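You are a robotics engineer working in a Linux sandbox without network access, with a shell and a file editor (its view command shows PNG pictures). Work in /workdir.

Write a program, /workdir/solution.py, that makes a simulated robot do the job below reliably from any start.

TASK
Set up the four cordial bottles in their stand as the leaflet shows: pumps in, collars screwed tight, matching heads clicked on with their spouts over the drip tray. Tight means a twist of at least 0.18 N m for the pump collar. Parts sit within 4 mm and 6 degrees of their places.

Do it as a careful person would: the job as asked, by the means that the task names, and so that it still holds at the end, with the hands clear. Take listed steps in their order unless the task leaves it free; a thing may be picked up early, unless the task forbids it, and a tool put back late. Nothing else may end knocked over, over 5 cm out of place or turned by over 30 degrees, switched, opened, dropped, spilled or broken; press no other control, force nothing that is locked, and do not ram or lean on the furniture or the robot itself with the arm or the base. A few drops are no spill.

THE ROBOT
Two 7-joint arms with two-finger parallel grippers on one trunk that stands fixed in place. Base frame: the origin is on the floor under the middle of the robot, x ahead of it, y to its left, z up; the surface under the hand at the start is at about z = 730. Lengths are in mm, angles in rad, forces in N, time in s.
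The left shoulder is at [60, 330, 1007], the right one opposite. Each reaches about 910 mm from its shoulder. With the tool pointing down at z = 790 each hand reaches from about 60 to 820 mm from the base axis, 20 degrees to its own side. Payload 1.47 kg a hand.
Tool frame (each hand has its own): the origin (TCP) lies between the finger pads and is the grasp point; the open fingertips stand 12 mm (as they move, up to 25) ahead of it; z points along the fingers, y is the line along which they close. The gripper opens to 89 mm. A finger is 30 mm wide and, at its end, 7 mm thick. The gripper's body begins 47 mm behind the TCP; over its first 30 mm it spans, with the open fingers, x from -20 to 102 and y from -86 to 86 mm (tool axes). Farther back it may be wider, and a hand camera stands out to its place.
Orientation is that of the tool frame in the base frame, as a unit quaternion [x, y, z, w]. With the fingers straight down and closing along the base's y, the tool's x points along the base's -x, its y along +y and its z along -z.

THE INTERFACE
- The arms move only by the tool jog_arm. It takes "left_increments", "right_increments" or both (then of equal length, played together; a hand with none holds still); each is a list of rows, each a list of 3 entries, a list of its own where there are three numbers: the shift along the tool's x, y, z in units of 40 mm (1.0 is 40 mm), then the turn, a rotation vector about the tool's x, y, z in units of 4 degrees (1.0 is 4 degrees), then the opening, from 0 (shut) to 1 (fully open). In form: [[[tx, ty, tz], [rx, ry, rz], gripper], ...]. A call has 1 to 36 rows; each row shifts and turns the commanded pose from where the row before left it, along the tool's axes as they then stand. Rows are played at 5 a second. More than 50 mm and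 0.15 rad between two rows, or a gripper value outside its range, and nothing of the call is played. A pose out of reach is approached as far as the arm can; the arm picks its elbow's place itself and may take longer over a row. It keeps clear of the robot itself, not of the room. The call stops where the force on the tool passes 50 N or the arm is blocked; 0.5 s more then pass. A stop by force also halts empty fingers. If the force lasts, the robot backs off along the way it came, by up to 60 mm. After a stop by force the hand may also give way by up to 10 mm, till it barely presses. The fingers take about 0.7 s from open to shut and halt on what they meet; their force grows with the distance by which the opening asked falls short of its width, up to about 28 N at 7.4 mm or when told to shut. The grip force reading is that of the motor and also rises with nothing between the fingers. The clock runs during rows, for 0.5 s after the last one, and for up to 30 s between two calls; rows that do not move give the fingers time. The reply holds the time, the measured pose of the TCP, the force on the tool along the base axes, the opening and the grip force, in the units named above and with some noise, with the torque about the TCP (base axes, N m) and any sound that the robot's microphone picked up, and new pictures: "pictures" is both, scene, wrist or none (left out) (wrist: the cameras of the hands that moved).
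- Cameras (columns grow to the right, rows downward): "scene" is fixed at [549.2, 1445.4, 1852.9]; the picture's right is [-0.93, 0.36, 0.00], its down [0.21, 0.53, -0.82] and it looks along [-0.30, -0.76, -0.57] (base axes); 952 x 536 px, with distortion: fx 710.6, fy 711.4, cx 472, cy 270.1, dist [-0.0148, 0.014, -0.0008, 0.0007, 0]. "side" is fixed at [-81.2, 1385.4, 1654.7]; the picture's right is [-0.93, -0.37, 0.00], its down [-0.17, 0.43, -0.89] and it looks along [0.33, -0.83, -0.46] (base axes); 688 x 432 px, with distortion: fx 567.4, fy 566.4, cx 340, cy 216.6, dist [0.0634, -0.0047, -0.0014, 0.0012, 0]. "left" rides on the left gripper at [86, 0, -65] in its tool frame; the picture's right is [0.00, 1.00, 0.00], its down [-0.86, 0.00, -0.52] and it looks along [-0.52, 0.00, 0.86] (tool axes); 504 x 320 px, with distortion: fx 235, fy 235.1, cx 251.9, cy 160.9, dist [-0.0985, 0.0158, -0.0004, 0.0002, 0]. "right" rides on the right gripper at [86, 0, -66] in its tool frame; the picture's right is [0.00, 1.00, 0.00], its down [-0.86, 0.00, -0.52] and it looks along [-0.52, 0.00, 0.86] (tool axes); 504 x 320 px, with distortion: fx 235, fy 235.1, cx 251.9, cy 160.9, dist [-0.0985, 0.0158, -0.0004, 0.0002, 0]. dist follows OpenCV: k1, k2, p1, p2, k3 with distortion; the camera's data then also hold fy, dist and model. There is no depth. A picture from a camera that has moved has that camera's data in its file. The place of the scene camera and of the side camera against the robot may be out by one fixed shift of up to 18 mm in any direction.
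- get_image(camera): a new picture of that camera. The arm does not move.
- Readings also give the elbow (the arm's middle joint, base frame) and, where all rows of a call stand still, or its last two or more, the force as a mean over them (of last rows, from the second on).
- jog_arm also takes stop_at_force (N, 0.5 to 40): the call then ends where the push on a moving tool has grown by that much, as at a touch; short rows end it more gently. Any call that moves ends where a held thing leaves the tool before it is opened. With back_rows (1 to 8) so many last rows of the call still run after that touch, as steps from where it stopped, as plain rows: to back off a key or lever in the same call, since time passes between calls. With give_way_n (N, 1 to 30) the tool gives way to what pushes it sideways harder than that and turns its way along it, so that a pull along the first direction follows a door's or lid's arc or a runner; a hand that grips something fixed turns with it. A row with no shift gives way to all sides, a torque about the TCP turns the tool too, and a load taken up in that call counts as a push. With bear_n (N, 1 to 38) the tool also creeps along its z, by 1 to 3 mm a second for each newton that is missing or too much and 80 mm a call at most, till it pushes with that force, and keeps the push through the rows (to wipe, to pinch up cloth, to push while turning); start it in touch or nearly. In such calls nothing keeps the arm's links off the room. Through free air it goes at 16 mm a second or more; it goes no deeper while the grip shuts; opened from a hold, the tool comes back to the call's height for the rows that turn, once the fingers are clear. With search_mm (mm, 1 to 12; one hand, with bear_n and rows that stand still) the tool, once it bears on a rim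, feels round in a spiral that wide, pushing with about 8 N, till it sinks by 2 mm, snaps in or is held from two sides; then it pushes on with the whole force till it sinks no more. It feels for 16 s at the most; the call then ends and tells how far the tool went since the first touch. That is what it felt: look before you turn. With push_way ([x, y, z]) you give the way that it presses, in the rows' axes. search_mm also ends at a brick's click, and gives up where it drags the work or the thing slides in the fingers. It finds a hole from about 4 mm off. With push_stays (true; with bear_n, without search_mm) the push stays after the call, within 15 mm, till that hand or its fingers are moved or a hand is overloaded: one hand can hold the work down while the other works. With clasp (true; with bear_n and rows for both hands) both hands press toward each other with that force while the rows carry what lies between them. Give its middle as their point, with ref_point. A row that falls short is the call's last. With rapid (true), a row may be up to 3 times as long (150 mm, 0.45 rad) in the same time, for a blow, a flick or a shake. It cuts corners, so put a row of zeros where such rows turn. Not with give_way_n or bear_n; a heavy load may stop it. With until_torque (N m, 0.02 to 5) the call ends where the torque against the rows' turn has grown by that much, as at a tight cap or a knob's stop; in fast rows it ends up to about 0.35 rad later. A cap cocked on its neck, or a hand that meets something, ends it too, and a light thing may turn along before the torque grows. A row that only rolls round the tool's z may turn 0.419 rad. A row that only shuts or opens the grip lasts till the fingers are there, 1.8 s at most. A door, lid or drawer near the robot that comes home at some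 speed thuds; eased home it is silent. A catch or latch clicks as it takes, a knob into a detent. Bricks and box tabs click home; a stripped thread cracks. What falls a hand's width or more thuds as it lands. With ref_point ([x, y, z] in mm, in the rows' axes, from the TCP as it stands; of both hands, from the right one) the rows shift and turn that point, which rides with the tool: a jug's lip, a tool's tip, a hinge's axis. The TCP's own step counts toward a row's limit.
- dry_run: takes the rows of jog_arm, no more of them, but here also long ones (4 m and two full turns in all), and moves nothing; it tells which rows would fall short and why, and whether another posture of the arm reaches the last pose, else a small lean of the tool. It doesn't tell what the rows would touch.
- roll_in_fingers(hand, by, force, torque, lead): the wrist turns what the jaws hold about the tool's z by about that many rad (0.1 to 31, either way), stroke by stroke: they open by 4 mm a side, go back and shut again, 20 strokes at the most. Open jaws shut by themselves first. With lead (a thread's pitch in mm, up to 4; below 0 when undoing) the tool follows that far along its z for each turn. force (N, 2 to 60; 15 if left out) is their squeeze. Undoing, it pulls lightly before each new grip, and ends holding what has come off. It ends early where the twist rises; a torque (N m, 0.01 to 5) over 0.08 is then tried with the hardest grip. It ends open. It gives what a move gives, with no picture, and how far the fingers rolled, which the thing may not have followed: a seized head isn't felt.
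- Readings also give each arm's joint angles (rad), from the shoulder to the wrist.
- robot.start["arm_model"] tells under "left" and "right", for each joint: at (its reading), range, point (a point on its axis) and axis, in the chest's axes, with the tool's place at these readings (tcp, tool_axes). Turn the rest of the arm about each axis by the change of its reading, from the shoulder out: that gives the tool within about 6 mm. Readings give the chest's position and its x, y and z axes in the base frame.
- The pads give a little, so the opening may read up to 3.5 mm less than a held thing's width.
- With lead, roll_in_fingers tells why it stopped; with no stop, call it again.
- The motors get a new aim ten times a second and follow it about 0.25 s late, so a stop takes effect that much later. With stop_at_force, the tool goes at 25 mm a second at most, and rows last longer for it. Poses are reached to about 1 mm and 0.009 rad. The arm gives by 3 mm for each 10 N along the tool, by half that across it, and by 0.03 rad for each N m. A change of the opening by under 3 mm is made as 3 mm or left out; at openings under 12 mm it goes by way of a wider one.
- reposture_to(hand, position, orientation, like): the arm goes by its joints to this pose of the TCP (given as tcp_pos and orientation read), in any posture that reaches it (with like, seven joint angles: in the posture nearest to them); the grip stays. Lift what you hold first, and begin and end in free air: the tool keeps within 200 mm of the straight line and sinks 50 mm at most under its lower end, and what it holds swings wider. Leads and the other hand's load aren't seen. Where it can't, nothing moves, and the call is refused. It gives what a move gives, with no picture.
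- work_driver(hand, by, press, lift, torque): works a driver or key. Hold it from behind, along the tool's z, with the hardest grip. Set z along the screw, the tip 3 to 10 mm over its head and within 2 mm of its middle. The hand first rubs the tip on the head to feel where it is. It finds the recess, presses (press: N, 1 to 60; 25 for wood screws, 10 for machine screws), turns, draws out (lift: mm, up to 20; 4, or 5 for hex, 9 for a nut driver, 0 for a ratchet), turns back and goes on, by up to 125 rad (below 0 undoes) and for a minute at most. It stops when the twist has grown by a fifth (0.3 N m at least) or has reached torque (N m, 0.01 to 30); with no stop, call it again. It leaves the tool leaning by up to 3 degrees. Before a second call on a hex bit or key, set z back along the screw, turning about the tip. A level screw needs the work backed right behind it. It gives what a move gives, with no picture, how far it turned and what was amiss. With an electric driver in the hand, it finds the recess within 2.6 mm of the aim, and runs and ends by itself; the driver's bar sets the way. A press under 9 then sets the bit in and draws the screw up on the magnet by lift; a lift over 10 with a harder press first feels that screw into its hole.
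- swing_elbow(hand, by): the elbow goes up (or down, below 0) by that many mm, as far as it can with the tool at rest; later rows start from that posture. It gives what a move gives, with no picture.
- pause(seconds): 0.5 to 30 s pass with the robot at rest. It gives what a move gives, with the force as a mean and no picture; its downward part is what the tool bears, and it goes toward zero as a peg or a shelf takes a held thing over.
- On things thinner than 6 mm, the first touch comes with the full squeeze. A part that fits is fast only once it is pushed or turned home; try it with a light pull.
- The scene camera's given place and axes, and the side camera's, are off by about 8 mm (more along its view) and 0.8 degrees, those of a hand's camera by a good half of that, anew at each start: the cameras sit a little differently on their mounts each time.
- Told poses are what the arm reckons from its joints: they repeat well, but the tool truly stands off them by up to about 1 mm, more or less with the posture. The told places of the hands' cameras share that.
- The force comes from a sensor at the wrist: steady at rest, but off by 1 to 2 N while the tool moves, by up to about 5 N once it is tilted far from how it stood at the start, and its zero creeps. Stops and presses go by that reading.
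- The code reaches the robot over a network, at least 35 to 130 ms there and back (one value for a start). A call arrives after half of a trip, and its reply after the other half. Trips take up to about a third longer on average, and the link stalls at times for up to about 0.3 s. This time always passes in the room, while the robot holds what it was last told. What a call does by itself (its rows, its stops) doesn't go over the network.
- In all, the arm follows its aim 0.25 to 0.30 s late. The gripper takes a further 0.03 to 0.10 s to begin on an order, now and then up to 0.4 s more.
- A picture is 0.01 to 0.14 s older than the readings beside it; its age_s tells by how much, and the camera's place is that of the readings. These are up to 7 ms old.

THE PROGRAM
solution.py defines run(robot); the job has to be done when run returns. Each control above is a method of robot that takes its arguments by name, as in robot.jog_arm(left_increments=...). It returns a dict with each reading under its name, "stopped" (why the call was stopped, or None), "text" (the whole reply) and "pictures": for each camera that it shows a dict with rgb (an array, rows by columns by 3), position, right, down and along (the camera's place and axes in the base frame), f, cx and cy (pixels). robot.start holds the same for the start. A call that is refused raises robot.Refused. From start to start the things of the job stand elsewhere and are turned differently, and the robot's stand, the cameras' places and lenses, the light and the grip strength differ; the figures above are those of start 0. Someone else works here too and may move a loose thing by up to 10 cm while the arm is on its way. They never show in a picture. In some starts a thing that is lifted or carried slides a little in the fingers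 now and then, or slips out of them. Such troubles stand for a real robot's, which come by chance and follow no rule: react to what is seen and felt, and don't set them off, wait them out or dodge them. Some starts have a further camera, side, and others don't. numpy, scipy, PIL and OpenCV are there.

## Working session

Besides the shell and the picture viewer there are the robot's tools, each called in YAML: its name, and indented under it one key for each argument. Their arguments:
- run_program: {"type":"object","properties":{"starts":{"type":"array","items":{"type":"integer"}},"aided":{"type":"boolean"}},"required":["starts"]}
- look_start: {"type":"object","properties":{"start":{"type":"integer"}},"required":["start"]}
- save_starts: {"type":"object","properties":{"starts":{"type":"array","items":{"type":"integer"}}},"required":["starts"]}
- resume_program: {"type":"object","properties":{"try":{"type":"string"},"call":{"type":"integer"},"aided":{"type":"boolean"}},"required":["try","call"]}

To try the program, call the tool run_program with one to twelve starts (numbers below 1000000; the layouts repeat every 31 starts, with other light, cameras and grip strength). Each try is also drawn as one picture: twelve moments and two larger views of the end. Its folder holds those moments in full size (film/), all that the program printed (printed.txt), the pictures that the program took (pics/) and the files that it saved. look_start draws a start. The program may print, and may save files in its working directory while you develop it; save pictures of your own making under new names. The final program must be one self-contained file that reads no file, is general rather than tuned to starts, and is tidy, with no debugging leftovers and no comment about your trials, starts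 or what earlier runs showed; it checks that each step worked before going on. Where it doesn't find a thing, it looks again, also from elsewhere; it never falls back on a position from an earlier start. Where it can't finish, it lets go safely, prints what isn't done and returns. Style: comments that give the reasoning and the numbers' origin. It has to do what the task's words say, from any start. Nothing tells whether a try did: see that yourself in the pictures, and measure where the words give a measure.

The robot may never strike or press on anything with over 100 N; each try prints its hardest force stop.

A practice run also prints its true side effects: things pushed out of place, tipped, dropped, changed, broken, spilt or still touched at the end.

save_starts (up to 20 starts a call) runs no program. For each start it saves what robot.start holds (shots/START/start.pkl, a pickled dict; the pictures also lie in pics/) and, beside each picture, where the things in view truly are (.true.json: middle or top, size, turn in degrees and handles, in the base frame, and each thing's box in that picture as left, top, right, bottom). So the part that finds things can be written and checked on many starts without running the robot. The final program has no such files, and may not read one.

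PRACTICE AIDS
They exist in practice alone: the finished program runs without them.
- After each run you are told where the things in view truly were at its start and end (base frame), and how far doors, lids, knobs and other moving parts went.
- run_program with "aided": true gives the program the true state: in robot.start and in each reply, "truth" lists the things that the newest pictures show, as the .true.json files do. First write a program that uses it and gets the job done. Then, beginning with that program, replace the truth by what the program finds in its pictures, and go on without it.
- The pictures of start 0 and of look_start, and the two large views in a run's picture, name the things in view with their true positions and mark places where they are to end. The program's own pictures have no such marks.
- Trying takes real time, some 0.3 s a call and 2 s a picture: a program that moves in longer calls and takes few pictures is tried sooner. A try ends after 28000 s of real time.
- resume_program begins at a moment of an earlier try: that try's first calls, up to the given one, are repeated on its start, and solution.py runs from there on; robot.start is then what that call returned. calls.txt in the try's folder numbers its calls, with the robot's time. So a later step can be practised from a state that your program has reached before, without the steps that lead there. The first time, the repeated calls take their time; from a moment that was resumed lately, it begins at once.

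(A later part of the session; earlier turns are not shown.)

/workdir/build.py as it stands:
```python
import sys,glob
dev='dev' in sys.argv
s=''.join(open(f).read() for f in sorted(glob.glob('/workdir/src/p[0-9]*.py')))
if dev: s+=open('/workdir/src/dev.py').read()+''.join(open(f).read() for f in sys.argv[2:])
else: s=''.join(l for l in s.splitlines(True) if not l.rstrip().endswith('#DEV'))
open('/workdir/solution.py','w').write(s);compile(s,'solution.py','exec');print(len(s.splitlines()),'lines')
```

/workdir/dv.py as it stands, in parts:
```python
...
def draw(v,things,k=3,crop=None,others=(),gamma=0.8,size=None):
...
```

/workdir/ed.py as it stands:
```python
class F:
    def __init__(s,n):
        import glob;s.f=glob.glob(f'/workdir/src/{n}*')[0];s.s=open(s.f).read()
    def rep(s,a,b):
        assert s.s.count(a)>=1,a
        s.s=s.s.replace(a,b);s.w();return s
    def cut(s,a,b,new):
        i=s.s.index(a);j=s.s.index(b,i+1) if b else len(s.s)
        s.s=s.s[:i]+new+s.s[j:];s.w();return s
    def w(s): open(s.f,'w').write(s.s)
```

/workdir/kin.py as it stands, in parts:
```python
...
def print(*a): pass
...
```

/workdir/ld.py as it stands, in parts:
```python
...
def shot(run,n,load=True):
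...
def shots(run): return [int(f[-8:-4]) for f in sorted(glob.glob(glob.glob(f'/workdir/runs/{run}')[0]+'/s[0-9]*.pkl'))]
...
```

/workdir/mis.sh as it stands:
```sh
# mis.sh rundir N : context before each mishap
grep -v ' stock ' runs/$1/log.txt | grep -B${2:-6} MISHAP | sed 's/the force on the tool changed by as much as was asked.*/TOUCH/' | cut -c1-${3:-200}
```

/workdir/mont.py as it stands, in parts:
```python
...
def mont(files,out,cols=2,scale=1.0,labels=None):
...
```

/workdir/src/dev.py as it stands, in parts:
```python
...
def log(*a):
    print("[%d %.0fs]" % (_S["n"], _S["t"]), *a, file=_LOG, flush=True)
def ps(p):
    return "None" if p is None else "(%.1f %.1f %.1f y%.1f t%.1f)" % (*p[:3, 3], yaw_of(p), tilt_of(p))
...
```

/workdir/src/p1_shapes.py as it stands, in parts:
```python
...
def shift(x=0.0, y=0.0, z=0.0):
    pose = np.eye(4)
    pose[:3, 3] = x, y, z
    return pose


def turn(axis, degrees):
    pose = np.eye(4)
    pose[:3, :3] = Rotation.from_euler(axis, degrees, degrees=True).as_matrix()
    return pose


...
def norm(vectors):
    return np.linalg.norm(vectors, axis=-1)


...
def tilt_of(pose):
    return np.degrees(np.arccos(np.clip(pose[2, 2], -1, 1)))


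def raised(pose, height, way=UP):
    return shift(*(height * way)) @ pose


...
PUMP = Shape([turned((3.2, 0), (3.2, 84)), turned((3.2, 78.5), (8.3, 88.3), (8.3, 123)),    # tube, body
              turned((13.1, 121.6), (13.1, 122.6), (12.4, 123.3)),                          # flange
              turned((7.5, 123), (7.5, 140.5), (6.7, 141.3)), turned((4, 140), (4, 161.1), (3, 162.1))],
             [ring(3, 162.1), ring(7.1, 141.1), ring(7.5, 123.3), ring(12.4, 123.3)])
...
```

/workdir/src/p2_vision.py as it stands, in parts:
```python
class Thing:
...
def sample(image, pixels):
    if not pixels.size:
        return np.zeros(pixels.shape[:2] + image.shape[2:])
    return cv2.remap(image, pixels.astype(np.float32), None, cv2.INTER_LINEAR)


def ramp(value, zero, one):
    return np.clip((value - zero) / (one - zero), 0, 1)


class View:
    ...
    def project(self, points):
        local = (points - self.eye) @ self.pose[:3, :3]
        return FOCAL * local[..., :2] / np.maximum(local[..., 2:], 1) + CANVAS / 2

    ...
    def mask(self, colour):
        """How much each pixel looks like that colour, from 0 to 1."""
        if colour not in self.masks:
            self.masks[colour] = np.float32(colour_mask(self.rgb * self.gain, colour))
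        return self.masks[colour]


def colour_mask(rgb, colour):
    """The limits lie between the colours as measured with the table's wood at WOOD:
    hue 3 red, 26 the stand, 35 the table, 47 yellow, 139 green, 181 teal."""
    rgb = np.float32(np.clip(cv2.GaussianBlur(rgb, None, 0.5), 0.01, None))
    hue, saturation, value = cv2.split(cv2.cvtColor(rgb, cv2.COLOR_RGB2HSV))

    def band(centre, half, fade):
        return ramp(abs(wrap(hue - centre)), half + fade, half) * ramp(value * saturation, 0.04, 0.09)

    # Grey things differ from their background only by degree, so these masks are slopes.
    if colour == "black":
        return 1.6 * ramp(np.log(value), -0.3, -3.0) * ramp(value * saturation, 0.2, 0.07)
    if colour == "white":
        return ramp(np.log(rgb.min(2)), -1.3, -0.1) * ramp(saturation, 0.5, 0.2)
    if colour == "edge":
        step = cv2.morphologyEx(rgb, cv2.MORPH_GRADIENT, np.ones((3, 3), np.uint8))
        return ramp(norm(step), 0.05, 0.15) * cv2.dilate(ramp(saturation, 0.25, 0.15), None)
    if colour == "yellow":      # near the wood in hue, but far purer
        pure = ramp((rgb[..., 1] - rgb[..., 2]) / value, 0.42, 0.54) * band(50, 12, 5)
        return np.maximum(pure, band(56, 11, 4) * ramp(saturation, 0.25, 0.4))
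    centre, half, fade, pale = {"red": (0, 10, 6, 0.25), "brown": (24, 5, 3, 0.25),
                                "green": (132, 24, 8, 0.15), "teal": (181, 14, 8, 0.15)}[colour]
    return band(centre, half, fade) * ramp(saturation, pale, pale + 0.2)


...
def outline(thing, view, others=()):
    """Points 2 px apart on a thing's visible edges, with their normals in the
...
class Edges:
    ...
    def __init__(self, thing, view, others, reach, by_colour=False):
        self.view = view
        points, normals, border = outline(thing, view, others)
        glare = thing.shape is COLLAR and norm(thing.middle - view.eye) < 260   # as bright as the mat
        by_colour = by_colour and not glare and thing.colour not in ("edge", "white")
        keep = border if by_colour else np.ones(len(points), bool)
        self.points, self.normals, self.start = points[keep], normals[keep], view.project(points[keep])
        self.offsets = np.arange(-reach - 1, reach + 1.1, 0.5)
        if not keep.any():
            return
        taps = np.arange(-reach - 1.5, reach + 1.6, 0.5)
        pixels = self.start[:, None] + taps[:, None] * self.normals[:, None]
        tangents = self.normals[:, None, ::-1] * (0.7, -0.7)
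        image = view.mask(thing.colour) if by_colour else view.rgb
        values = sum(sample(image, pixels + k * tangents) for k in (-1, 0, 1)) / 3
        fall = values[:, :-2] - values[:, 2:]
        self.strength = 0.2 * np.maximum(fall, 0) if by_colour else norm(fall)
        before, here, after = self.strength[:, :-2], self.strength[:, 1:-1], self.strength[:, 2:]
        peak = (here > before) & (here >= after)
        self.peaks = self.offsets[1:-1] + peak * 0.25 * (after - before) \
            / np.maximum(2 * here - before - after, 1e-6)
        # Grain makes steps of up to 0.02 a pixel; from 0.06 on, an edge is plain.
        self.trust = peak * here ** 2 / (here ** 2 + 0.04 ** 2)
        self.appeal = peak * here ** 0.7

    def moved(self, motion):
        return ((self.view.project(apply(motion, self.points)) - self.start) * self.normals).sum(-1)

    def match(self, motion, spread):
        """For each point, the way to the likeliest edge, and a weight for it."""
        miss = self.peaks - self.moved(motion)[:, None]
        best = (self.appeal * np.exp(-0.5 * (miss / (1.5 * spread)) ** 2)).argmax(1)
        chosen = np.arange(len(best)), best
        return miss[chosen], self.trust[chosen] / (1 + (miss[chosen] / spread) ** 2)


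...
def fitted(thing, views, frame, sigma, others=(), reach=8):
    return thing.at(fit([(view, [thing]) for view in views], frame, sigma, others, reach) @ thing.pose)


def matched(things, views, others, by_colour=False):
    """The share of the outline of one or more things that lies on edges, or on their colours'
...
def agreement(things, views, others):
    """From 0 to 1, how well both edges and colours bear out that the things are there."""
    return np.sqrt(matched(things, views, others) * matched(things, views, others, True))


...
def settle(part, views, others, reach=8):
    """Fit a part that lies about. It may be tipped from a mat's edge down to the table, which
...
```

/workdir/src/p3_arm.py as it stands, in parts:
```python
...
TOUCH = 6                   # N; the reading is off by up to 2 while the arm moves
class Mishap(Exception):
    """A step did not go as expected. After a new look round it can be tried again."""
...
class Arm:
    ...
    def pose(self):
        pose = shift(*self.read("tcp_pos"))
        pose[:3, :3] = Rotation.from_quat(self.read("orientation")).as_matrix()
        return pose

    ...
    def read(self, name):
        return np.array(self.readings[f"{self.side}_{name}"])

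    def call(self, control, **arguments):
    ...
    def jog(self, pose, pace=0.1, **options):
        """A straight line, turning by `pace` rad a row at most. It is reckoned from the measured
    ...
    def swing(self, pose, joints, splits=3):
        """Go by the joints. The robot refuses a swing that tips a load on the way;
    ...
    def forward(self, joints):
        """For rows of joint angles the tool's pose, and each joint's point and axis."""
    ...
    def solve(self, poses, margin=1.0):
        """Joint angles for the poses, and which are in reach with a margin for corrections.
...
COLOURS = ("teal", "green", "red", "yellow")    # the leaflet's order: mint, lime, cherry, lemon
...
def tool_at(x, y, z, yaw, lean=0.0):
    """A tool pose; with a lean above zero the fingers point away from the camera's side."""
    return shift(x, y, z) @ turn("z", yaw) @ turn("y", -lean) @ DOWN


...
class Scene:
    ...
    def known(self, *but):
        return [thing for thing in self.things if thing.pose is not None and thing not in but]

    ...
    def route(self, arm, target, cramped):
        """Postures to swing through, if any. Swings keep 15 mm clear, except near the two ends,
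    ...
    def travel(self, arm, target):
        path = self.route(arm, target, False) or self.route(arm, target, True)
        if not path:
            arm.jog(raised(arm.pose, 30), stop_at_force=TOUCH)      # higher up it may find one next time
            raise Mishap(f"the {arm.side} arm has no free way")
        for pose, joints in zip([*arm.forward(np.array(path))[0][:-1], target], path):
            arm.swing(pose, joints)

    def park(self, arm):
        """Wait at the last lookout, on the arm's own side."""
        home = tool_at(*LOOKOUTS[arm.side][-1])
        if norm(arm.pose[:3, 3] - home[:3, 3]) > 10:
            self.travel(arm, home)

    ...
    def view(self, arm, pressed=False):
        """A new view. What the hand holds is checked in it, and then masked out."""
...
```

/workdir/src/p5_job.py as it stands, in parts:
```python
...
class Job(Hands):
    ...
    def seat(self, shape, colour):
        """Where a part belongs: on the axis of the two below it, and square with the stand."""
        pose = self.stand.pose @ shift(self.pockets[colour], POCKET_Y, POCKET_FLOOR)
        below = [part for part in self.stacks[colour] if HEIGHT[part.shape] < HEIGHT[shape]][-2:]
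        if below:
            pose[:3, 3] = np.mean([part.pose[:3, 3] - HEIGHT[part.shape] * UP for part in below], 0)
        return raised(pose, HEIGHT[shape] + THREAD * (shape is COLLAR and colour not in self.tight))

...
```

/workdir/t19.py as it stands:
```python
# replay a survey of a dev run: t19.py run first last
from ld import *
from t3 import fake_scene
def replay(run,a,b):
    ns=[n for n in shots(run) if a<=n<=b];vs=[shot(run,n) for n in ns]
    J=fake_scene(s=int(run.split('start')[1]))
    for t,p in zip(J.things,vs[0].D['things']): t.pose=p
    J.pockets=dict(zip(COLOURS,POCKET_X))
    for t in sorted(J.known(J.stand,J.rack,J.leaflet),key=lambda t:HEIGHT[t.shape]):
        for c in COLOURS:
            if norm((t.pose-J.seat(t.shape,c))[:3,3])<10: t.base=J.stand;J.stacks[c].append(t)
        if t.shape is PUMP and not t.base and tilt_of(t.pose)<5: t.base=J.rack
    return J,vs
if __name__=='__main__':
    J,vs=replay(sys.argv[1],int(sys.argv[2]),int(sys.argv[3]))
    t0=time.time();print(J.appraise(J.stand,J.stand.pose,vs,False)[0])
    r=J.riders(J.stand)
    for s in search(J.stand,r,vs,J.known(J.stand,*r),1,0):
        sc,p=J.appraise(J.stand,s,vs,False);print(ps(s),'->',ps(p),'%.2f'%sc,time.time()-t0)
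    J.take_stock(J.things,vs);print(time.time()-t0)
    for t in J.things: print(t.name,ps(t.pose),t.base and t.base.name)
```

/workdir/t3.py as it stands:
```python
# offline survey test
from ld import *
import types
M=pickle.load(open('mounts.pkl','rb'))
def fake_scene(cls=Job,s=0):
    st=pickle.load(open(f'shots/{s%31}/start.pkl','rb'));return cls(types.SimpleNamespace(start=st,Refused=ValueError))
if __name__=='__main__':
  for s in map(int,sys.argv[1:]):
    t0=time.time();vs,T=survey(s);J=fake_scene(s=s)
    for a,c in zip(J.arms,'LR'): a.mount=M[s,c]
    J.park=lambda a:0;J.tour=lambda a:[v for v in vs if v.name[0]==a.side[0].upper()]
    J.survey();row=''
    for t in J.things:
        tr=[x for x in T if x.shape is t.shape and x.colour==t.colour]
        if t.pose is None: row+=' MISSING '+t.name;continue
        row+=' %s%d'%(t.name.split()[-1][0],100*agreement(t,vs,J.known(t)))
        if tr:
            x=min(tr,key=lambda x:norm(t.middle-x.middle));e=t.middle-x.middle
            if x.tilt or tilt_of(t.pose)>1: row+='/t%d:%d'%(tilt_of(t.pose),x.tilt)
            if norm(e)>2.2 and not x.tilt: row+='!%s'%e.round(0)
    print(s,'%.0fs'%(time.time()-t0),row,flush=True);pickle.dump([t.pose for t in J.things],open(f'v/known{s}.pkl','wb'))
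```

```bash
cd /workdir && sed -n '266,274p' runs/021_start160/calls.txt | cut -c1-420; cat > t27.py <<'E'
from t3 import *
J=fake_scene(s=160);L=J.arms[0]
for z in (907,960,1000,1054,1100):
  for yaw in (-13.8,-25.5):
    j,ok=L.solve([tool_at(640.2,165.7,z,yaw,-90)],.3);print(z,yaw,j.round(2),ok)
print(L.limits)
E
python3 t27.py;  awk -F'[[ ]' '$2>=269 && $2<=345' runs/021_start160/log.txt | grep -v stock | grep -vE " [lr] (jog_|repo)  \((399|400|500|499|480|479|540|539)" | sed 's/the force on the tool changed by as much as was asked.*/TOUCH/; s/stops so far: 1, the hardest at 61 N//' | cut -c1-190
```

```text
266 553.2 s reposture_to
267 555.5 s reposture_to
268 556.4 s jog_arm
269 558.7 s reposture_to
270 562.5 s reposture_to
271 564.3 s reposture_to
272 568.5 s jog_arm
273 574.0 s reposture_to
274 577.4 s reposture_to
907 -13.8 [[ 0.34  1.3   0.    0.3  -0.28  2.4   2.84]] [False]
907 -25.5 [[ 0.48  1.3   0.    0.3  -0.63  2.4   2.57]] [False]
960 -13.8 [[ 0.34  1.3   0.    0.3  -0.16  2.4   3.02]] [False]
960 -25.5 [[ 0.49  1.3   0.    0.3  -0.64  2.4   2.56]] [False]
1000 -13.8 [[ 0.25  1.3   0.    0.3   0.08  2.4  -3.1 ]] [False]
1000 -25.5 [[ 0.5   1.3   0.    0.3  -0.64  2.4   2.55]] [False]
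1054 -13.8 [[ 0.13  1.3   0.    0.3   0.46  2.4  -2.84]] [False]
1054 -25.5 [[ 0.51  1.3   0.    0.3  -0.65  2.4   2.55]] [False]
1100 -13.8 [[ 0.39  1.3   0.    0.3  -0.33  2.4   2.91]] [False]
1100 -25.5 [[ 0.53  1.3   0.    0.3  -0.65  2.4   2.54]] [False]
[[-3.05433  3.05433]
 [-2.02458  2.05949]
 [-3.05433  3.05433]
 [-0.05236  3.15905]
 [-3.05433  3.05433]
 [-1.65806  3.10669]
 [-3.05433  3.05433]]
[269 564s]      . l repo  (670.7 237.2 1010.1 y-110.2 t89.1) w 14.8 F [-1.8 -3.   4.1] T [-0.44 -0.13  0.07]  | stopped (left hand): the force on the tool passed its limit at 61 N (the readi
[269 564s] MISHAP the left arm was stopped on its way: stopped (left hand): the force on the tool passed its limit at 61 N (the readings are from after the stop); the commanded pose is now t
[270 568s]      . l jog_ {'stop_at_force': 6} (670.6 237.6 1038.4 y-117.3 t88.7) w 14.8 F [-1.2 -0.9 -1.4] T [-0.08 -0.14  0.08] 
[270 568s] MISHAP the left arm has no free way
[271 574s]      . l repo  (729.6 177.3 931.6 y110.3 t36.9) w 14.8 F [-0.8 -1.1 -1.4] T [ 0.12 -0.18  0.08] 
[272 577s]      . l repo  (453.8 75.4 1150.8 y-0.1 t10.2) w 14.8 F [-0.2 -0.7 -1.1] T [ 0.11 -0.02 -0.03] 
[295 625s]   refit#86 pump (665.9 229.4 766.0 y-93.9 t0.0) d [-0.8 -0.8  0. ] agr 0.69 ERR [0.9 0.4 0. ] tilt 0
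[295 625s]   refit#87 green bottle (662.4 160.6 746.0 y-92.9 t0.0) d [-0.6  0.  -0. ] agr 0.5 ERR [-0.6 -0.4 -0. ] tilt 0
[295 625s]   refit#88 pump (658.2 90.6 766.0 y-93.9 t0.0) d [1.2 0.1 0. ] agr 0.62 ERR [ 0.2 -0.4  0. ] tilt 0
[295 625s]   refit#89 pump (653.3 22.8 766.0 y-93.9 t0.0) d [1.2 2.1 0. ] agr 0.61 ERR [-0.7 -0.2  0. ] tilt 0
[295 625s] INSTALL pump -> green cpu 155
[295 625s] PLACE left cost 10.7 grasp 27.0 foot 0 tool (641.9 165.6 907.6 y-14.0 t90.1) way [0. 0. 1.]
[296 639s]      . l repo  (629.9 162.0 986.2 y180.0 t0.1) w 14.4 F [-0.1  0.1 -0.9] T [-0.02 -0.03 -0.01] 
[297 640s]      . l jog_  (629.9 162.1 986.1 y-179.9 t0.0) w 14.4 F [-0.2  0.  -1. ] T [ 0.   -0.05 -0.01] 
[297 640s]   hold#90 pump change [-2.7 0.1 0.0 | -0.0 -0.0 0.0] vs nominal [-1.6 -0.0 -0.1 | 0.0 -0.1 -0.0] agr 0.47 ERR [-2.7  0.  -3.5] tilt 93
[297 640s]   refit#91 stand (632.9 127.2 730.0 y-93.9 t0.0) d [ 0.9 -0.2  0. ] agr 0.45 ERR [-0.1  0.2 -0. ] tilt 0
[297 640s]   refit#92 green bottle (663.5 160.8 746.0 y-93.4 t0.0) d [0.8 0.6 0. ] agr 0.43 ERR [ 0.5 -0.2 -0. ] tilt 0
[298 643s]      . l repo  (630.4 162.1 1045.8 y-179.9 t0.0) w 14.4 F [-0.2 -0.4 -1.2] T [ 0.06 -0.05 -0.01] 
[299 648s]      . l repo  (640.2 166.6 1098.9 y-33.5 t90.3) w 14.4 F [-1.1 -0.9 -1.5] T [-0.11 -0.16  0.1 ] 
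[300 650s]      . l repo  (659.2 234.5 936.8 y-160.8 t79.1) w 16.8 F [ 1.2 -3.4 12.7] T [-0.36 -0.28  0.01] 
[301 652s]      . l repo  (639.6 166.5 1054.6 y-40.7 t90.3) w 14.4 F [-1.6 -0.6 -1.3] T [-0.1  -0.13  0.06] 
[302 652s]      . l jog_  (641.0 166.6 1042.7 y26.7 t90.2) w 14.4 F [-1.7 -0.2 -1.3] T [-0.09 -0.12  0.01] 
[303 653s]      . l jog_  (640.9 166.4 1043.4 y46.1 t90.2) w 14.4 F [-1.6 -0.3 -0.9] T [-0.08 -0.07  0.02] 
[303 653s]   hold#93 pump change [-1.2 -0.0 0.0 | 0.0 -0.0 -0.0] vs nominal [-2.9 -0.1 -0.1 | 0.0 -0.1 -0.0] agr 0.26 ERR [24.3  1.8  0.9] tilt 28
[303 653s]   refit#94 stand (632.9 127.3 730.0 y-93.9 t0.0) d [0.1 0.1 0. ] agr 0.45 ERR [-0.1 -0.7 -0. ] tilt 0
[303 653s]   refit#95 green bottle (663.5 160.8 746.0 y-93.5 t0.0) d [0.8 0.5 0. ] agr 0.43 ERR [ 0.5 -1.2 -0. ] tilt 0
[304 656s]      . l jog_ {'stop_at_force': 6} (639.8 166.6 1033.5 y-52.0 t90.2) w 14.4 F [-1.6 -0.1 -0.9] T [-0.08 -0.07 -0.01] 
[305 661s]      . l jog_ {'stop_at_force': 6} (638.2 166.5 924.4 y-38.0 t90.4) w 14.0 F [-1.9 -1.  -1.1] T [-0.1  -0.13  0.12]  | stopped in row 7 (left hand): TOUCH
[305 661s]   down: left 16.8 lateral [-1.1 -0.2]
[306 662s]      . l jog_  (639.1 166.0 924.7 y-96.8 t90.0) w 30.8 F [-1.4 -0.5 -1.1] T [-0.09 -0.12  0.04] 
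[307 664s]      . l jog_  (639.2 166.1 964.0 y-96.8 t90.0) w 30.8 F [-1.4 -0.6 -0.8] T [-0.08 -0.07  0.06] 
[308 664s]      . l jog_  (639.4 166.1 963.9 y-96.8 t90.0) w 30.8 F [-1.6 -0.8 -0.8] T [-0.08 -0.07  0.08] 
[308 664s]   confirm#96 pump (663.9 159.4 766.0 y-93.9 t0.1) d [ 0.6 -1.4  0. ] agr 0.17 ERR far
[308 664s] MISHAP the pump did not stay in its seat
[309 666s]      . l repo  (639.4 166.0 1023.2 y-96.8 t90.0) w 30.8 F [-1.2 -0.4 -0.8] T [-0.1  -0.1   0.02] 
[336 722s]   refit#97 pump (668.9 233.2 766.0 y-94.0 t0.0) d [1.9 2.2 0. ] agr 0.67 ERR [ 0.9 -0.8  0. ] tilt 0
[336 722s]   refit#98 green bottle (662.4 161.5 746.0 y-93.4 t0.0) d [-0.5 -0.2 -0. ] agr 0.43 ERR [ 0.4 -0.5 -0. ] tilt 0
[336 722s]   refit#99 pump (658.5 90.8 766.0 y-94.0 t0.0) d [ 1.3 -0.5  0. ] agr 0.62 ERR [ 0.5 -0.2  0. ] tilt 0
[336 722s]   refit#100 pump (653.1 23.8 766.0 y-94.0 t0.0) d [0.9 2.3 0. ] agr 0.56 ERR [-0.9  0.8  0. ] tilt 0
[336 722s] INSTALL pump -> green cpu 174
[336 722s] TAKE pump left cost 11.3 grasp 4.5 foot 0 tool (636.4 152.9 900.6 y-159.7 t9.4) way [0. 0. 1.]
[338 744s]      . l repo  (636.4 152.5 964.8 y-159.8 t9.3) w 30.8 F [-1.  -0.4 -1.3] T [ 0.08 -0.13 -0.02] 
[339 745s]      . l jog_  (636.1 153.0 964.8 y-159.7 t9.3) w 30.8 F [-0.7 -0.6 -1.3] T [ 0.09 -0.08 -0.02] 
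[339 745s]   refit#101 pump (597.7 161.0 755.6 y0.3 t16.1) d [-4.8  2.7  4.4] agr 0.55 ERR [ 1.8 -0.2  2.5] tilt 16
[340 746s]      . l jog_  (636.2 153.1 965.8 y-159.7 t9.3) w 30.8 F [-1.  -0.4 -1.6] T [ 0.06 -0.12 -0.02] 
[340 746s] TAKE pump left cost 13.8 grasp 4.5 foot 0 tool (639.6 153.1 903.1 y-159.1 t16.1) way [0. 0. 1.]
[341 748s]      . l jog_  (636.2 153.1 965.8 y-159.7 t9.3) w 30.8 F [-0.6 -0.4 -1.4] T [ 0.06 -0.06 -0.02] 
[342 749s]      . l repo  (639.8 153.6 967.6 y-159.0 t15.9) w 30.8 F [-1.2 -0.5 -1.1] T [ 0.1  -0.15 -0.05] 
[343 750s]      . l jog_  (639.7 153.6 967.4 y-159.0 t15.9) w 30.8 F [-1.  -0.6 -1. ] T [ 0.11 -0.13 -0.05] 
[343 750s]   refit#102 pump (598.2 161.2 755.6 y0.3 t16.1) d [0.5 0.2 0. ] agr 0.59 ERR [2.3 0.  2.5] tilt 16
[344 752s]      . l jog_ {'stop_at_force': 6} (639.9 152.9 931.7 y-159.3 t16.3) w 30.8 F [-0.9 -0.5 -1.3] T [ 0.09 -0.1  -0.04] 
[345 753s]      . l jog_  (639.8 153.0 931.2 y-159.3 t16.3) w 30.8 F [-0.9 -0.3 -1.3] T [ 0.07 -0.1  -0.04] 
[345 753s]   refit#103 pump (598.6 161.0 755.6 y0.3 t16.1) d [ 0.4 -0.1 -0. ] agr 0.57 ERR [ 2.7 -0.1  2.5] tilt 16
```

```bash
cd /workdir && cat > t27.py <<'E'
from t3 import *
J=fake_scene(s=160);L=J.arms[0];P=shot('021_start160',303).D['pose'];print(P.round(2))
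for z in (907,960,1000,1054,1100):
    j,ok=L.solve([raised(P,z-P[2,3])],.3);print(z,j.round(2),ok)
print(L.solve([tool_at(629,162,1045.6,-179.8)]))
E
python3 t27.py; ls runs/021_start160 | grep -v "^[os][0-9]"
```

```text
[[  -0.     -0.24    0.97  640.9 ]
 [  -0.01   -0.97   -0.24  166.4 ]
 [   1.     -0.01    0.   1043.4 ]
 [   0.      0.      0.      1.  ]]
907 [[ 0.3   0.83  0.    2.23  0.05 -1.49 -0.01]] [ True]
960 [[ 0.3   0.66  0.    2.31  0.05 -1.4  -0.02]] [ True]
1000 [[ 0.3   0.53  0.    2.35  0.06 -1.31 -0.02]] [ True]
1054 [[ 0.3   0.36  0.    2.38  0.06 -1.18 -0.03]] [ True]
1100 [[ 0.3   0.23  0.    2.38  0.07 -1.05 -0.04]] [ True]
(array([[0.28759424, 0.42522731, 0.        , 1.25384593, 0.0000618 , 1.46262257, 0.29068666]]), array([ True]))
calls.txt
film
film.png
log.txt
pics
printed.txt
solution.py
```

```bash
cd /workdir && cat x1.py | head -30; cat > x3.py <<'E'

def run(robot):
    J = Job(robot); L = J.arms[0]
    P = np.array([[0,-.24,.971,640.9],[0,-.971,-.24,166.4],[1,0,0,1100],[0,0,0,1.]]); P[:3,:3]=Rotation.from_matrix(P[:3,:3]).as_matrix()
    def go(pose, j):
        try:
            r = L.call("reposture_to", hand="left", position=pose[:3, 3].tolist(), orientation=Rotation.from_matrix(pose[:3, :3]).as_quat().tolist(), like=j.tolist())
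            print("want", j.round(2), "got", L.read("joint angles").round(2), r["stopped"], r["time"])
        except Refusal as e: print("want", j.round(2), e)
    home, j0 = L.pose, L.read("joint angles"); print(j0)
    j1 = L.solve([P])[0][0]
    for s in (.25,.5,.75,1):
        j = j0+(j1-j0)*s; go(L.forward(j[None])[0][0], j)
    go(raised(P,-40), L.solve([raised(P,-40)])[0][0])
    go(P, j1)
    go(home, j0)
    go(P, j1)
    go(raised(P,-40), L.solve([raised(P,-40)])[0][0])
E
python3 build.py dev x3.py
```

```text
def run(robot):
    J=Job(robot);a=J.arms[1];a.opening=0;p0=a.pose;j0=a.read('joint angles')
    def tr(d,tag=''):
        p=shift(*d)@p0;j=a.solve([p])[0][0]
        try:
            a.swing(p,j);print(tag,d,'ok',j.round(2),a.read('joint angles').round(2))
        except Mishap as e: print(tag,d,'refused',j.round(2));return
        try: a.swing(p0,j0)
        except Mishap as e: print('back refused');a.jog(p0)
    for d in ((0,0,60),(0,0,130),(0,0,220),(-55,-23,60),(-55,-23,130),(-55,-23,220)): tr(d)
    a.jog(shift(40,12,-44)@p0);a.grip(52);a.jog(p0)
    tr((-55,-23,220),'empty')
1865 lines
```

resume_program:
  try: "021_start160"
  call: 269
  aided: true

```text
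start 160: the program ran to its end; ended at 575 s after 9 calls; force stops 0; side effects: pb pump1 is still touched; picture: runs/022_start160/film.png
truly, at the start (base frame, mm): bottle stand middle [633.0, 127.0, 758.0], turned -94.0 degrees; cordial bottle middle [622.0, 486.0, 807.0], turned 94.0 degrees; pump middle [700.0, -93.0, 825.0], turned -89.0 degrees; cordial bottle middle [503.0, 366.0, 807.0], turned 71.0 degrees; pump middle [701.0, -155.0, 825.0], turned -89.0 degrees; cordial bottle middle [610.0, 349.0, 807.0], turned -45.0 degrees; pump middle [702.0, -217.0, 825.0], turned -89.0 degrees; cordial bottle middle [445.0, 444.0, 807.0], turned -92.0 degrees; pump middle [703.0, -279.0, 825.0], turned -89.0 degrees; pump collar middle [506.0, -96.0, 745.0], turned -4.0 degrees; pump head middle [493.0, -151.0, 748.0], turned 97.0 degrees; pump collar middle [601.0, -153.0, 745.0], turned -89.0 degrees; pump head middle [473.0, -324.0, 748.0], turned 48.0 degrees; pump collar middle [602.0, -221.0, 745.0], turned -89.0 degrees; pump head middle [468.0, 0.0, 742.0], turned -137.0 degrees; pump collar middle [592.0, -303.0, 745.0], turned -67.0 degrees
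truly, at the end (base frame, mm): bottle stand middle [633.0, 127.0, 758.0], turned -94.0 degrees; cordial bottle middle [667.0, 230.0, 817.0], turned -4.0 degrees; pump middle [662.0, 161.0, 1039.0], turned -48.0 degrees; cordial bottle middle [663.0, 161.0, 817.0], turned 87.0 degrees; pump middle [654.0, 23.0, 847.0], turned -73.0 degrees; cordial bottle middle [658.0, 90.0, 817.0], turned 176.0 degrees; pump middle [657.0, 91.0, 847.0], turned -73.0 degrees; cordial bottle middle [653.0, 21.0, 817.0], turned 176.0 degrees; pump middle [665.0, 230.0, 847.0], turned -35.0 degrees; pump collar middle [506.0, -96.0, 745.0], turned -4.0 degrees; pump head middle [493.0, -151.0, 748.0], turned 97.0 degrees; pump collar middle [601.0, -153.0, 745.0], turned -89.0 degrees; pump head middle [473.0, -324.0, 748.0], turned 48.0 degrees; pump collar middle [602.0, -221.0, 745.0], turned -89.0 degrees; pump head middle [468.0, 0.0, 742.0], turned -137.0 degrees; pump collar middle [592.0, -303.0, 745.0], turned -67.0 degrees
[0.279 0.424 0.009 1.253 0.    1.464 0.291]
want [0.29 0.37 0.01 1.54 0.02 0.84 0.21] got [0.27 0.38 0.02 1.53 0.   0.84 0.22] None 560.3
want [0.29 0.33 0.   1.82 0.04 0.21 0.13] got [ 0.26  0.32  0.03  1.82 -0.    0.21  0.16] None 561.9
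want [ 0.3   0.28  0.    2.1   0.05 -0.42  0.05] got [ 0.35  0.28 -0.06  2.1  -0.01 -0.42  0.12] None 563.6
want [ 0.3   0.23  0.    2.38  0.07 -1.04 -0.04] got [ 0.32  0.23 -0.02  2.39  0.07 -1.04 -0.03] None 565.2
want [ 0.3   0.34  0.    2.38  0.07 -1.15 -0.03] got [ 0.32  0.34 -0.02  2.38  0.07 -1.15 -0.02] None 566.3
want [ 0.3   0.23  0.    2.38  0.07 -1.04 -0.04] got [ 0.32  0.23 -0.02  2.38  0.07 -1.04 -0.03] None 567.3
want [0.28 0.42 0.01 1.25 0.   1.46 0.29] got [ 0.3   0.42 -0.02  1.25  0.01  1.47  0.29] None 571.0
want [ 0.3   0.23  0.    2.38  0.07 -1.04 -0.04] got [ 1.42  1.18 -1.68  2.34 -0.27 -1.16  1.36] None 575.2
want [ 0.3   0.34  0.    2.38  0.07 -1.15 -0.03] the left arm refused a move: it found no way there; nothing moved
```

```bash
cd /workdir && python3 - <<'E'
from ed import F
F('p3').cut("    def travel(self, arm, target):","    def park(",'''    def travel(self, arm, target):
        """On a wide swing the robot may choose another posture than the one that was checked.
        So the swings are cut short, and the way is planned anew if that happens all the same."""
        for _ in range(4):
            path = self.route(arm, target, False) or self.route(arm, target, True)
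            if not path:
                break
            steps = np.vstack([np.linspace(a, b, int(abs(a - b)[1:6].max() / 0.8) + 2)[1:]
                               for a, b in itertools.pairwise(path)])
            for pose, joints in zip(arm.forward(steps)[0], steps[:-1]):
                arm.swing(pose, joints)
                if abs(arm.read("joint angles") - joints).max() > 0.5:
                    break
            else:
                return arm.swing(target, steps[-1])
        arm.jog(raised(arm.pose, 30), stop_at_force=TOUCH)      # higher up it may find one next time
        raise Mishap(f"the {arm.side} arm has no free way")

''').rep("return list(nodes[path[1:]])","return list(nodes[path])")
F('dev').rep('''    opts = {a: b''','''    if "like" in k and abs(self.read("joint angles") - k["like"]).max() > 0.3: log("POSTURE", np.round(k["like"], 2), self.read("joint angles").round(2))
    opts = {a: b''')
E
cat > t28.py <<'E'
from t19 import *
ims=[]
def show(run,a,b,pose,k=4):
    J,vs=replay(run,a,b);t=Thing('pump',PUMP,'white',pose);o=[x for x in J.known() if norm(x.middle-t.middle)>10]
    if tilt_of(pose)>20: t=settle(t,vs,o)
    print(run,ps(t.pose),'%.2f'%agreement(t,vs,o),[('%.2f'%matched(t,[v],o),len(outline(t,v,o)[0])) for v in vs])
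    for v in sorted(vs,key=lambda v:-len(outline(t,v,o)[0]))[:k]: ims.append(draw(v,[t],crop=t,size=330,others=o))
show('021_start156',173,200,shift(704.6,588.2,748.9)@turn('z',60.3)@turn('x',85.3))
show('021_start175',185,212,shift(530.2,131.3,766))
show('021_start160',165,191,shift(508.5,168.2,733.2)@turn('z',170.3)@turn('x',85.3))
v=shot('021_start175',212);print([t for t in v.D['truth'] if t['name']=='pump'])
mont(ims,'v/a.png',4)
E
python3 t28.py
```

```text
021_start156 (707.2 590.6 747.0 y59.4 t85.3) 0.42 [('0.31', 105), ('0.00', 0), ('0.27', 52), ('0.38', 48), ('0.00', 0), ('0.00', 0), ('0.00', 0), ('0.00', 0), ('0.00', 0)]
021_start175 (530.2 131.3 766.0 y0.0 t0.0) 0.33 [('0.19', 72), ('0.30', 106), ('0.29', 156), ('0.06', 9), ('0.00', 0), ('0.14', 53), ('0.00', 0), ('0.17', 18), ('0.00', 0)]
021_start160 (508.5 168.2 733.2 y170.3 t85.3) 0.57 [('0.43', 117), ('0.47', 164), ('0.41', 122), ('0.49', 117), ('0.00', 0), ('0.54', 65), ('0.13', 6), ('0.33', 90), ('0.23', 39)]
[{'name': 'pump', 'centre': [531.0, 63.0, 847.0], 'size': [26.0, 26.0, 162.0], 'yaw': -52.0, 'tilt': 0, 'foot_top_z': [766.0, 928.0]}, {'name': 'pump', 'centre': [597.0, -273.0, 825.0], 'size': [26.0, 26.0, 162.0], 'yaw': -88.0, 'tilt': 0, 'foot_top_z': [744.0, 906.0]}, {'name': 'pump', 'centre': [599.0, -335.0, 825.0], 'size': [26.0, 26.0, 162.0], 'yaw': -88.0, 'tilt': 0, 'foot_top_z': [744.0, 906.0]}, {'name': 'pump', 'centre': [624.0, -45.0, 739.0], 'size': [26.0, 26.0, 162.0], 'yaw': 42.0, 'tilt': 85, 'foot_top_z': [715.0, 764.0]}]
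```

View /workdir/v/a.png

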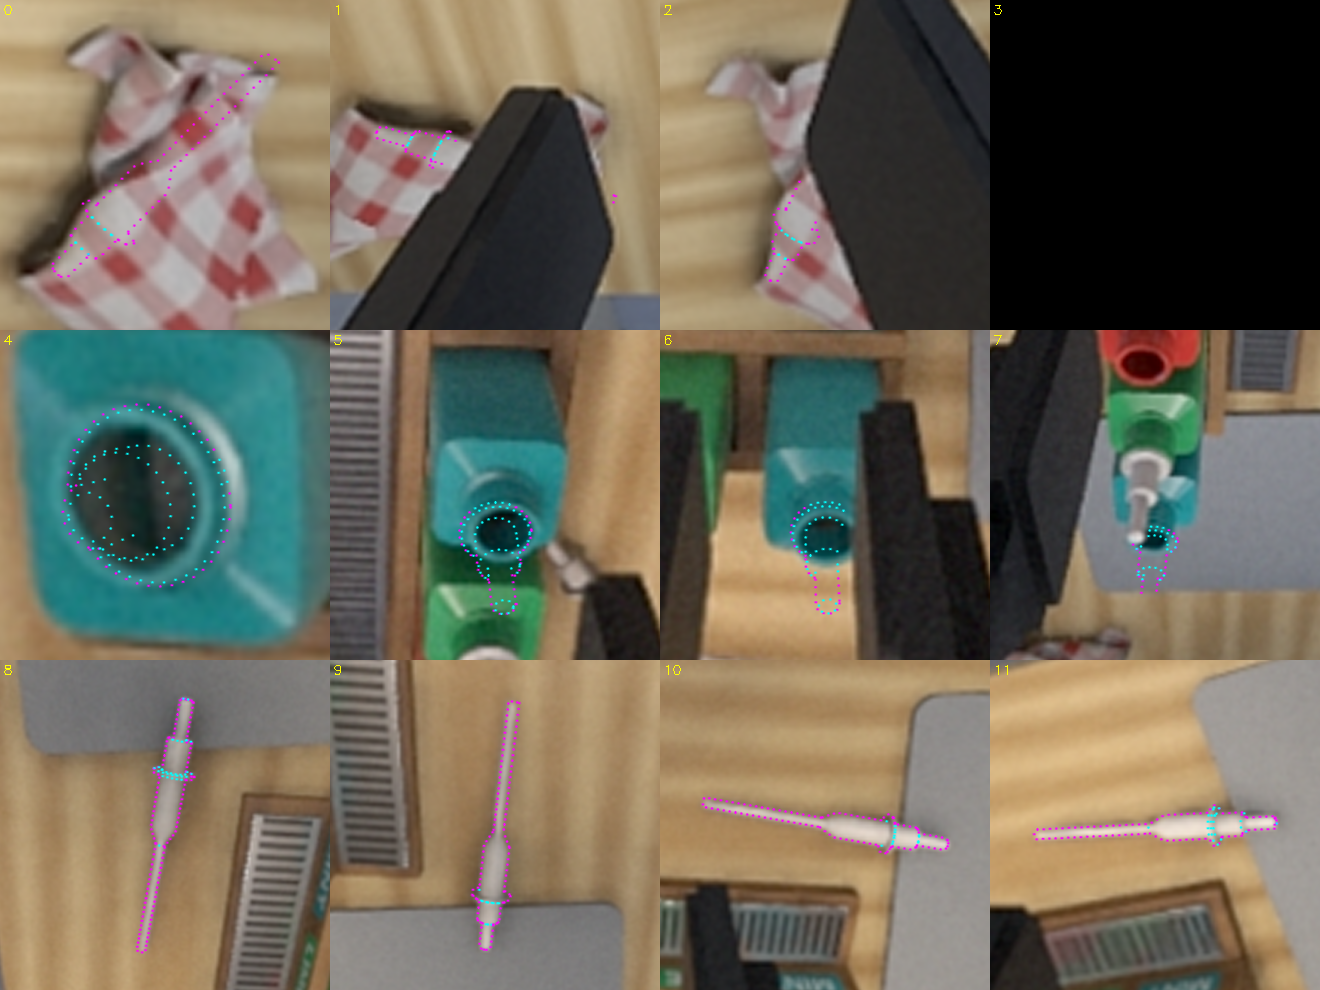

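```bash
cd /workdir && python3 - <<'E'
from ed import F
F('p2').rep('''    if colour == "edge":
''','''    if colour == "pale":        # white, also in shade
        return ramp(saturation, 0.26, 0.16) * ramp(value, 0.15, 0.25)
    if colour == "edge":
''').rep('''        by_colour = by_colour and not glare and thing.colour not in ("edge", "white")
''','''        pale = by_colour and thing.shape is PUMP                                # it hardly differs from grey
        by_colour = by_colour and not glare and thing.colour not in ("edge", "white")
''').rep('''        self.appeal = peak * here ** 0.7
''','''        self.appeal = peak * here ** 0.7
        if pale:
            self.trust *= sample(view.mask("pale"), pixels[:, 2:-2] - 2 * self.normals[:, None])
''')
E
python3 t28.py | cut -c1-100; cat > t29.py <<'E'
# survey agreement of true and false pumps
from t19 import *
import re
for d in sum([sorted(glob.glob('runs/'+a)) for a in sys.argv[1:]],[]):
    run=d[5:];ends=[int(re.match(r'\[(\d+)',l)[1]) for l in open(d+'/log.txt') if 'stock stand' in l];P=[];N=[]
    for e in ends[1:4]:
        ns=[n for n in shots(run) if n<=e][-9:]
        J,vs=replay(run,ns[0],e);T=[t for v in vs for t in v.true if t.shape is PUMP]
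        for t in J.pumps:
            if t.pose is not None and min(norm(x.middle-t.middle) for x in T)<5:
                o=J.known(t);t=fitted(t,vs,shift(*t.middle),(2,2,0,0,0,0),o,4);P.append((round(matched(t,vs,o),2),round(agreement(t,vs,o),2)))
        for c in COLOURS:
            if len(J.stacks[c])==1:
                t=Thing('',PUMP,'white',J.seat(PUMP,c));o=J.known();t=fitted(t,vs,shift(*t.middle),(2,2,0,0,0,0),o,8);N.append((round(matched(t,vs,o),2),round(agreement(t,vs,o),2)))
    print(run,sorted(P,key=lambda p:p[1])[:4],'NEG',sorted(N)[-2:],flush=True)
E
(python3 t29.py '021_*' > /tmp/a.txt 2>&1 & (python3 t17.py pump '020_*' '019_*') > /tmp/b.txt 2>&1; wait; cat /tmp/a.txt /tmp/b.txt)
```

```text
021_start156 (706.6 590.8 751.5 y58.3 t85.3) 0.23 [('0.26', 106), ('0.00', 0), ('0.26', 50), ('0.30'
021_start175 (530.2 131.3 766.0 y0.0 t0.0) 0.05 [('0.19', 72), ('0.30', 106), ('0.29', 156), ('0.06'
021_start160 (508.5 168.2 733.2 y170.3 t85.3) 0.52 [('0.43', 117), ('0.47', 164), ('0.41', 122), ('0
[{'name': 'pump', 'centre': [531.0, 63.0, 847.0], 'size': [26.0, 26.0, 162.0], 'yaw': -52.0, 'tilt':
021_start156 [(0.53, 0.31), (0.54, 0.32), (0.54, 0.32), (0.52, 0.34)] NEG [(0.53, 0.47), (0.54, 0.47)]
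021_start157 [(0.26, 0.22), (0.31, 0.25), (0.37, 0.34), (0.44, 0.43)] NEG [(0.28, 0.08), (0.35, 0.04)]
021_start160 [(0.11, 0.06), (0.48, 0.48), (0.49, 0.49), (0.52, 0.52)] NEG [(0.28, 0.04), (0.29, 0.06)]
021_start163 [(0.2, 0.14), (0.34, 0.31), (0.43, 0.4), (0.45, 0.42)] NEG [(0.33, 0.1), (0.55, 0.51)]
021_start166 [(0.33, 0.31), (0.54, 0.5), (0.57, 0.52), (0.59, 0.53)] NEG [(0.33, 0.09), (0.55, 0.51)]
021_start167 [(0.34, 0.34), (0.39, 0.37), (0.42, 0.42), (0.4, 0.42)] NEG [(0.35, 0.06), (0.51, 0.49)]
021_start170 [(0.42, 0.42), (0.46, 0.46), (0.47, 0.46), (0.48, 0.47)] NEG [(0.23, 0.11), (0.49, 0.46)]
021_start174 [(0.5, 0.52), (0.51, 0.53), (0.54, 0.55), (0.53, 0.55)] NEG [(0.34, 0.15), (0.36, 0.06)]
021_start175 [(0.49, 0.41), (0.57, 0.51), (0.58, 0.52), (0.59, 0.55)] NEG [(0.32, 0.05), (0.35, 0.05)]
021_start178 [(0.31, 0.27), (0.4, 0.36), (0.47, 0.43), (0.49, 0.43)] NEG [(0.39, 0.0), (0.57, 0.55)]
```

```bash
cd /workdir && cat > t30.py <<'E'
from t19 import *
for d in sum([sorted(glob.glob('runs/'+a)) for a in sys.argv[1:]],[]):
    run=d[5:];R={}
    for n in shots(run)[:9]+shots(run)[9:90:2]:
        v=shot(run,n);o=[t for t in v.T if t.pose is not None]
        if n<30: o=[t for t in shot(run,shots(run)[9]).T if t.pose is not None]
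        for t in o:
            if t.shape is PUMP and norm(t.middle-v.eye)<450:
                p,nr,b=outline(t,v,o)
                if len(p)<30: continue
                c=sample(cv2.GaussianBlur(np.float32(v.rgb*v.gain),None,.5),(v.project(p)-2*nr)[None]);h=cv2.cvtColor(np.clip(c,.01,None),cv2.COLOR_RGB2HSV)[0]
                R.setdefault(('rack' if t.pose[2,3]<750 else 'else')+('N' if norm(t.middle-v.eye)<250 else 'F'),[]).append((*np.median(h[:,1:],0),np.median(h[:,0])))
    print(run,' | '.join('%s s %s v %s h %d'%(k,np.percentile(np.array(a)[:,0],[50,90]).round(2),np.percentile(np.array(a)[:,1],[10,50]).round(2),np.median(np.array(a)[:,2])) for k,a in sorted(R.items())),flush=True)
E
(python3 t30.py '021_*' > /tmp/a.txt 2>&1 & (python3 t30.py '020_*') > /tmp/b.txt 2>&1; wait; cat /tmp/a.txt /tmp/b.txt)
```

```text
021_start156 elseF s [0.23 0.25] v [0.57 0.76] h 38 | elseN s [0.18 0.24] v [0.44 0.59] h 46 | rackF s [0.19 0.2 ] v [0.52 0.57] h 41 | rackN s [0.17 0.25] v [0.43 0.51] h 42
021_start157 elseF s [0.11 0.15] v [0.51 0.77] h 44 | elseN s [0.11 0.15] v [0.46 0.57] h 168 | rackF s [0.11 0.14] v [0.49 0.69] h 37 | rackN s [0.09 0.12] v [0.48 0.54] h 41
021_start160 elseF s [0.13 0.17] v [0.7  0.73] h 37 | elseN s [0.1  0.16] v [0.43 0.68] h 39 | rackF s [0.09 0.13] v [0.46 0.56] h 39 | rackN s [0.08 0.11] v [0.34 0.46] h 109
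021_start163 elseF s [0.11 0.18] v [0.32 0.74] h 42 | elseN s [0.1  0.12] v [0.43 0.63] h 38 | rackF s [0.06 0.09] v [0.51 0.58] h 47 | rackN s [0.07 0.11] v [0.43 0.52] h 182
021_start166 elseF s [0.13 0.16] v [0.51 0.68] h 44 | elseN s [0.11 0.16] v [0.43 0.58] h 44 | rackF s [0.09 0.12] v [0.42 0.57] h 45 | rackN s [0.05 0.08] v [0.35 0.43] h 81
021_start167 elseF s [0.07 0.1 ] v [0.3  0.55] h 40 | elseN s [0.08 0.13] v [0.4  0.53] h 41 | rackF s [0.04 0.1 ] v [0.48 0.58] h 212 | rackN s [0.1  0.12] v [0.52 0.63] h 217
021_start170 elseF s [0.11 0.13] v [0.58 0.74] h 43 | elseN s [0.12 0.15] v [0.52 0.65] h 39 | rackF s [0.08 0.1 ] v [0.52 0.63] h 39 | rackN s [0.05 0.08] v [0.38 0.54] h 77
021_start174 rackF s [0.05 0.09] v [0.48 0.54] h 43
021_start175 elseF s [0.08 0.63] v [0.45 0.62] h 94 | elseN s [0.1  0.47] v [0.4  0.51] h 162 | rackF s [0.05 0.06] v [0.46 0.53] h 81 | rackN s [0.08 0.1 ] v [0.39 0.47] h 190
021_start178 elseF s [0.12 0.13] v [0.61 0.78] h 43 | elseN s [0.09 0.13] v [0.41 0.62] h 45 | rackF s [0.08 0.1 ] v [0.51 0.62] h 38 | rackN s [0.06 0.09] v [0.4  0.45] h 202
020_start125 elseF s [0.19 0.25] v [0.58 0.7 ] h 42 | elseN s [0.14 0.19] v [0.44 0.64] h 44 | rackF s [0.16 0.17] v [0.54 0.62] h 42 | rackN s [0.11 0.14] v [0.51 0.56] h 49
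020_start126 elseF s [0.12 0.14] v [0.62 0.74] h 40 | elseN s [0.09 0.12] v [0.48 0.63] h 45 | rackF s [0.09 0.11] v [0.61 0.64] h 38 | rackN s [0.07 0.09] v [0.55 0.57] h 40
020_start129 elseF s [0.13 0.16] v [0.61 0.65] h 47 | elseN s [0.09 0.13] v [0.43 0.58] h 40 | rackF s [0.08 0.11] v [0.44 0.53] h 41 | rackN s [0.06 0.09] v [0.36 0.48] h 46
020_start132 elseF s [0.13 0.16] v [0.53 0.81] h 44 | elseN s [0.11 0.12] v [0.43 0.66] h 45 | rackF s [0.06 0.09] v [0.53 0.61] h 59 | rackN s [0.05 0.06] v [0.57 0.61] h 162
020_start135 elseF s [0.09 0.13] v [0.59 0.61] h 50 | elseN s [0.07 0.13] v [0.46 0.6 ] h 51 | rackF s [0.08 0.11] v [0.5 0.6] h 55 | rackN s [0.06 0.09] v [0.33 0.54] h 91
020_start136 elseF s [0.1  0.14] v [0.4 0.6] h 35 | elseN s [0.07 0.12] v [0.41 0.52] h 31 | rackF s [0.05 0.06] v [0.51 0.57] h 42 | rackN s [0.04 0.05] v [0.55 0.57] h 193
020_start139 elseF s [0.14 0.17] v [0.55 0.69] h 43 | elseN s [0.09 0.15] v [0.49 0.58] h 49 | rackF s [0.1  0.13] v [0.55 0.64] h 44 | rackN s [0.07 0.1 ] v [0.49 0.52] h 51
020_start143 elseF s [0.1  0.14] v [0.5  0.67] h 46 | elseN s [0.08 0.09] v [0.34 0.58] h 44 | rackF s [0.07 0.09] v [0.47 0.56] h 50 | rackN s [0.06 0.08] v [0.44 0.54] h 64
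020_start144 elseF s [0.09 0.14] v [0.5  0.62] h 48 | elseN s [0.07 0.1 ] v [0.34 0.49] h 55 | rackF s [0.05 0.06] v [0.48 0.53] h 71 | rackN s [0.04 0.05] v [0.47 0.49] h 145
020_start147 elseF s [0.14 0.15] v [0.61 0.73] h 51 | elseN s [0.09 0.13] v [0.39 0.55] h 37 | rackF s [0.1  0.11] v [0.55 0.59] h 36 | rackN s [0.05 0.08] v [0.38 0.44] h 82
020_start148 elseF s [0.07 0.08] v [0.49 0.61] h 109 | elseN s [0.1 0.2] v [0.42 0.56] h 218 | rackF s [0.06 0.13] v [0.5  0.58] h 223 | rackN s [0.1  0.13] v [0.58 0.59] h 221
020_start149 elseF s [0.11 0.15] v [0.61 0.65] h 48 | elseN s [0.08 0.12] v [0.42 0.61] h 41 | rackF s [0.07 0.09] v [0.45 0.56] h 47 | rackN s [0.06 0.08] v [0.45 0.51] h 171
```

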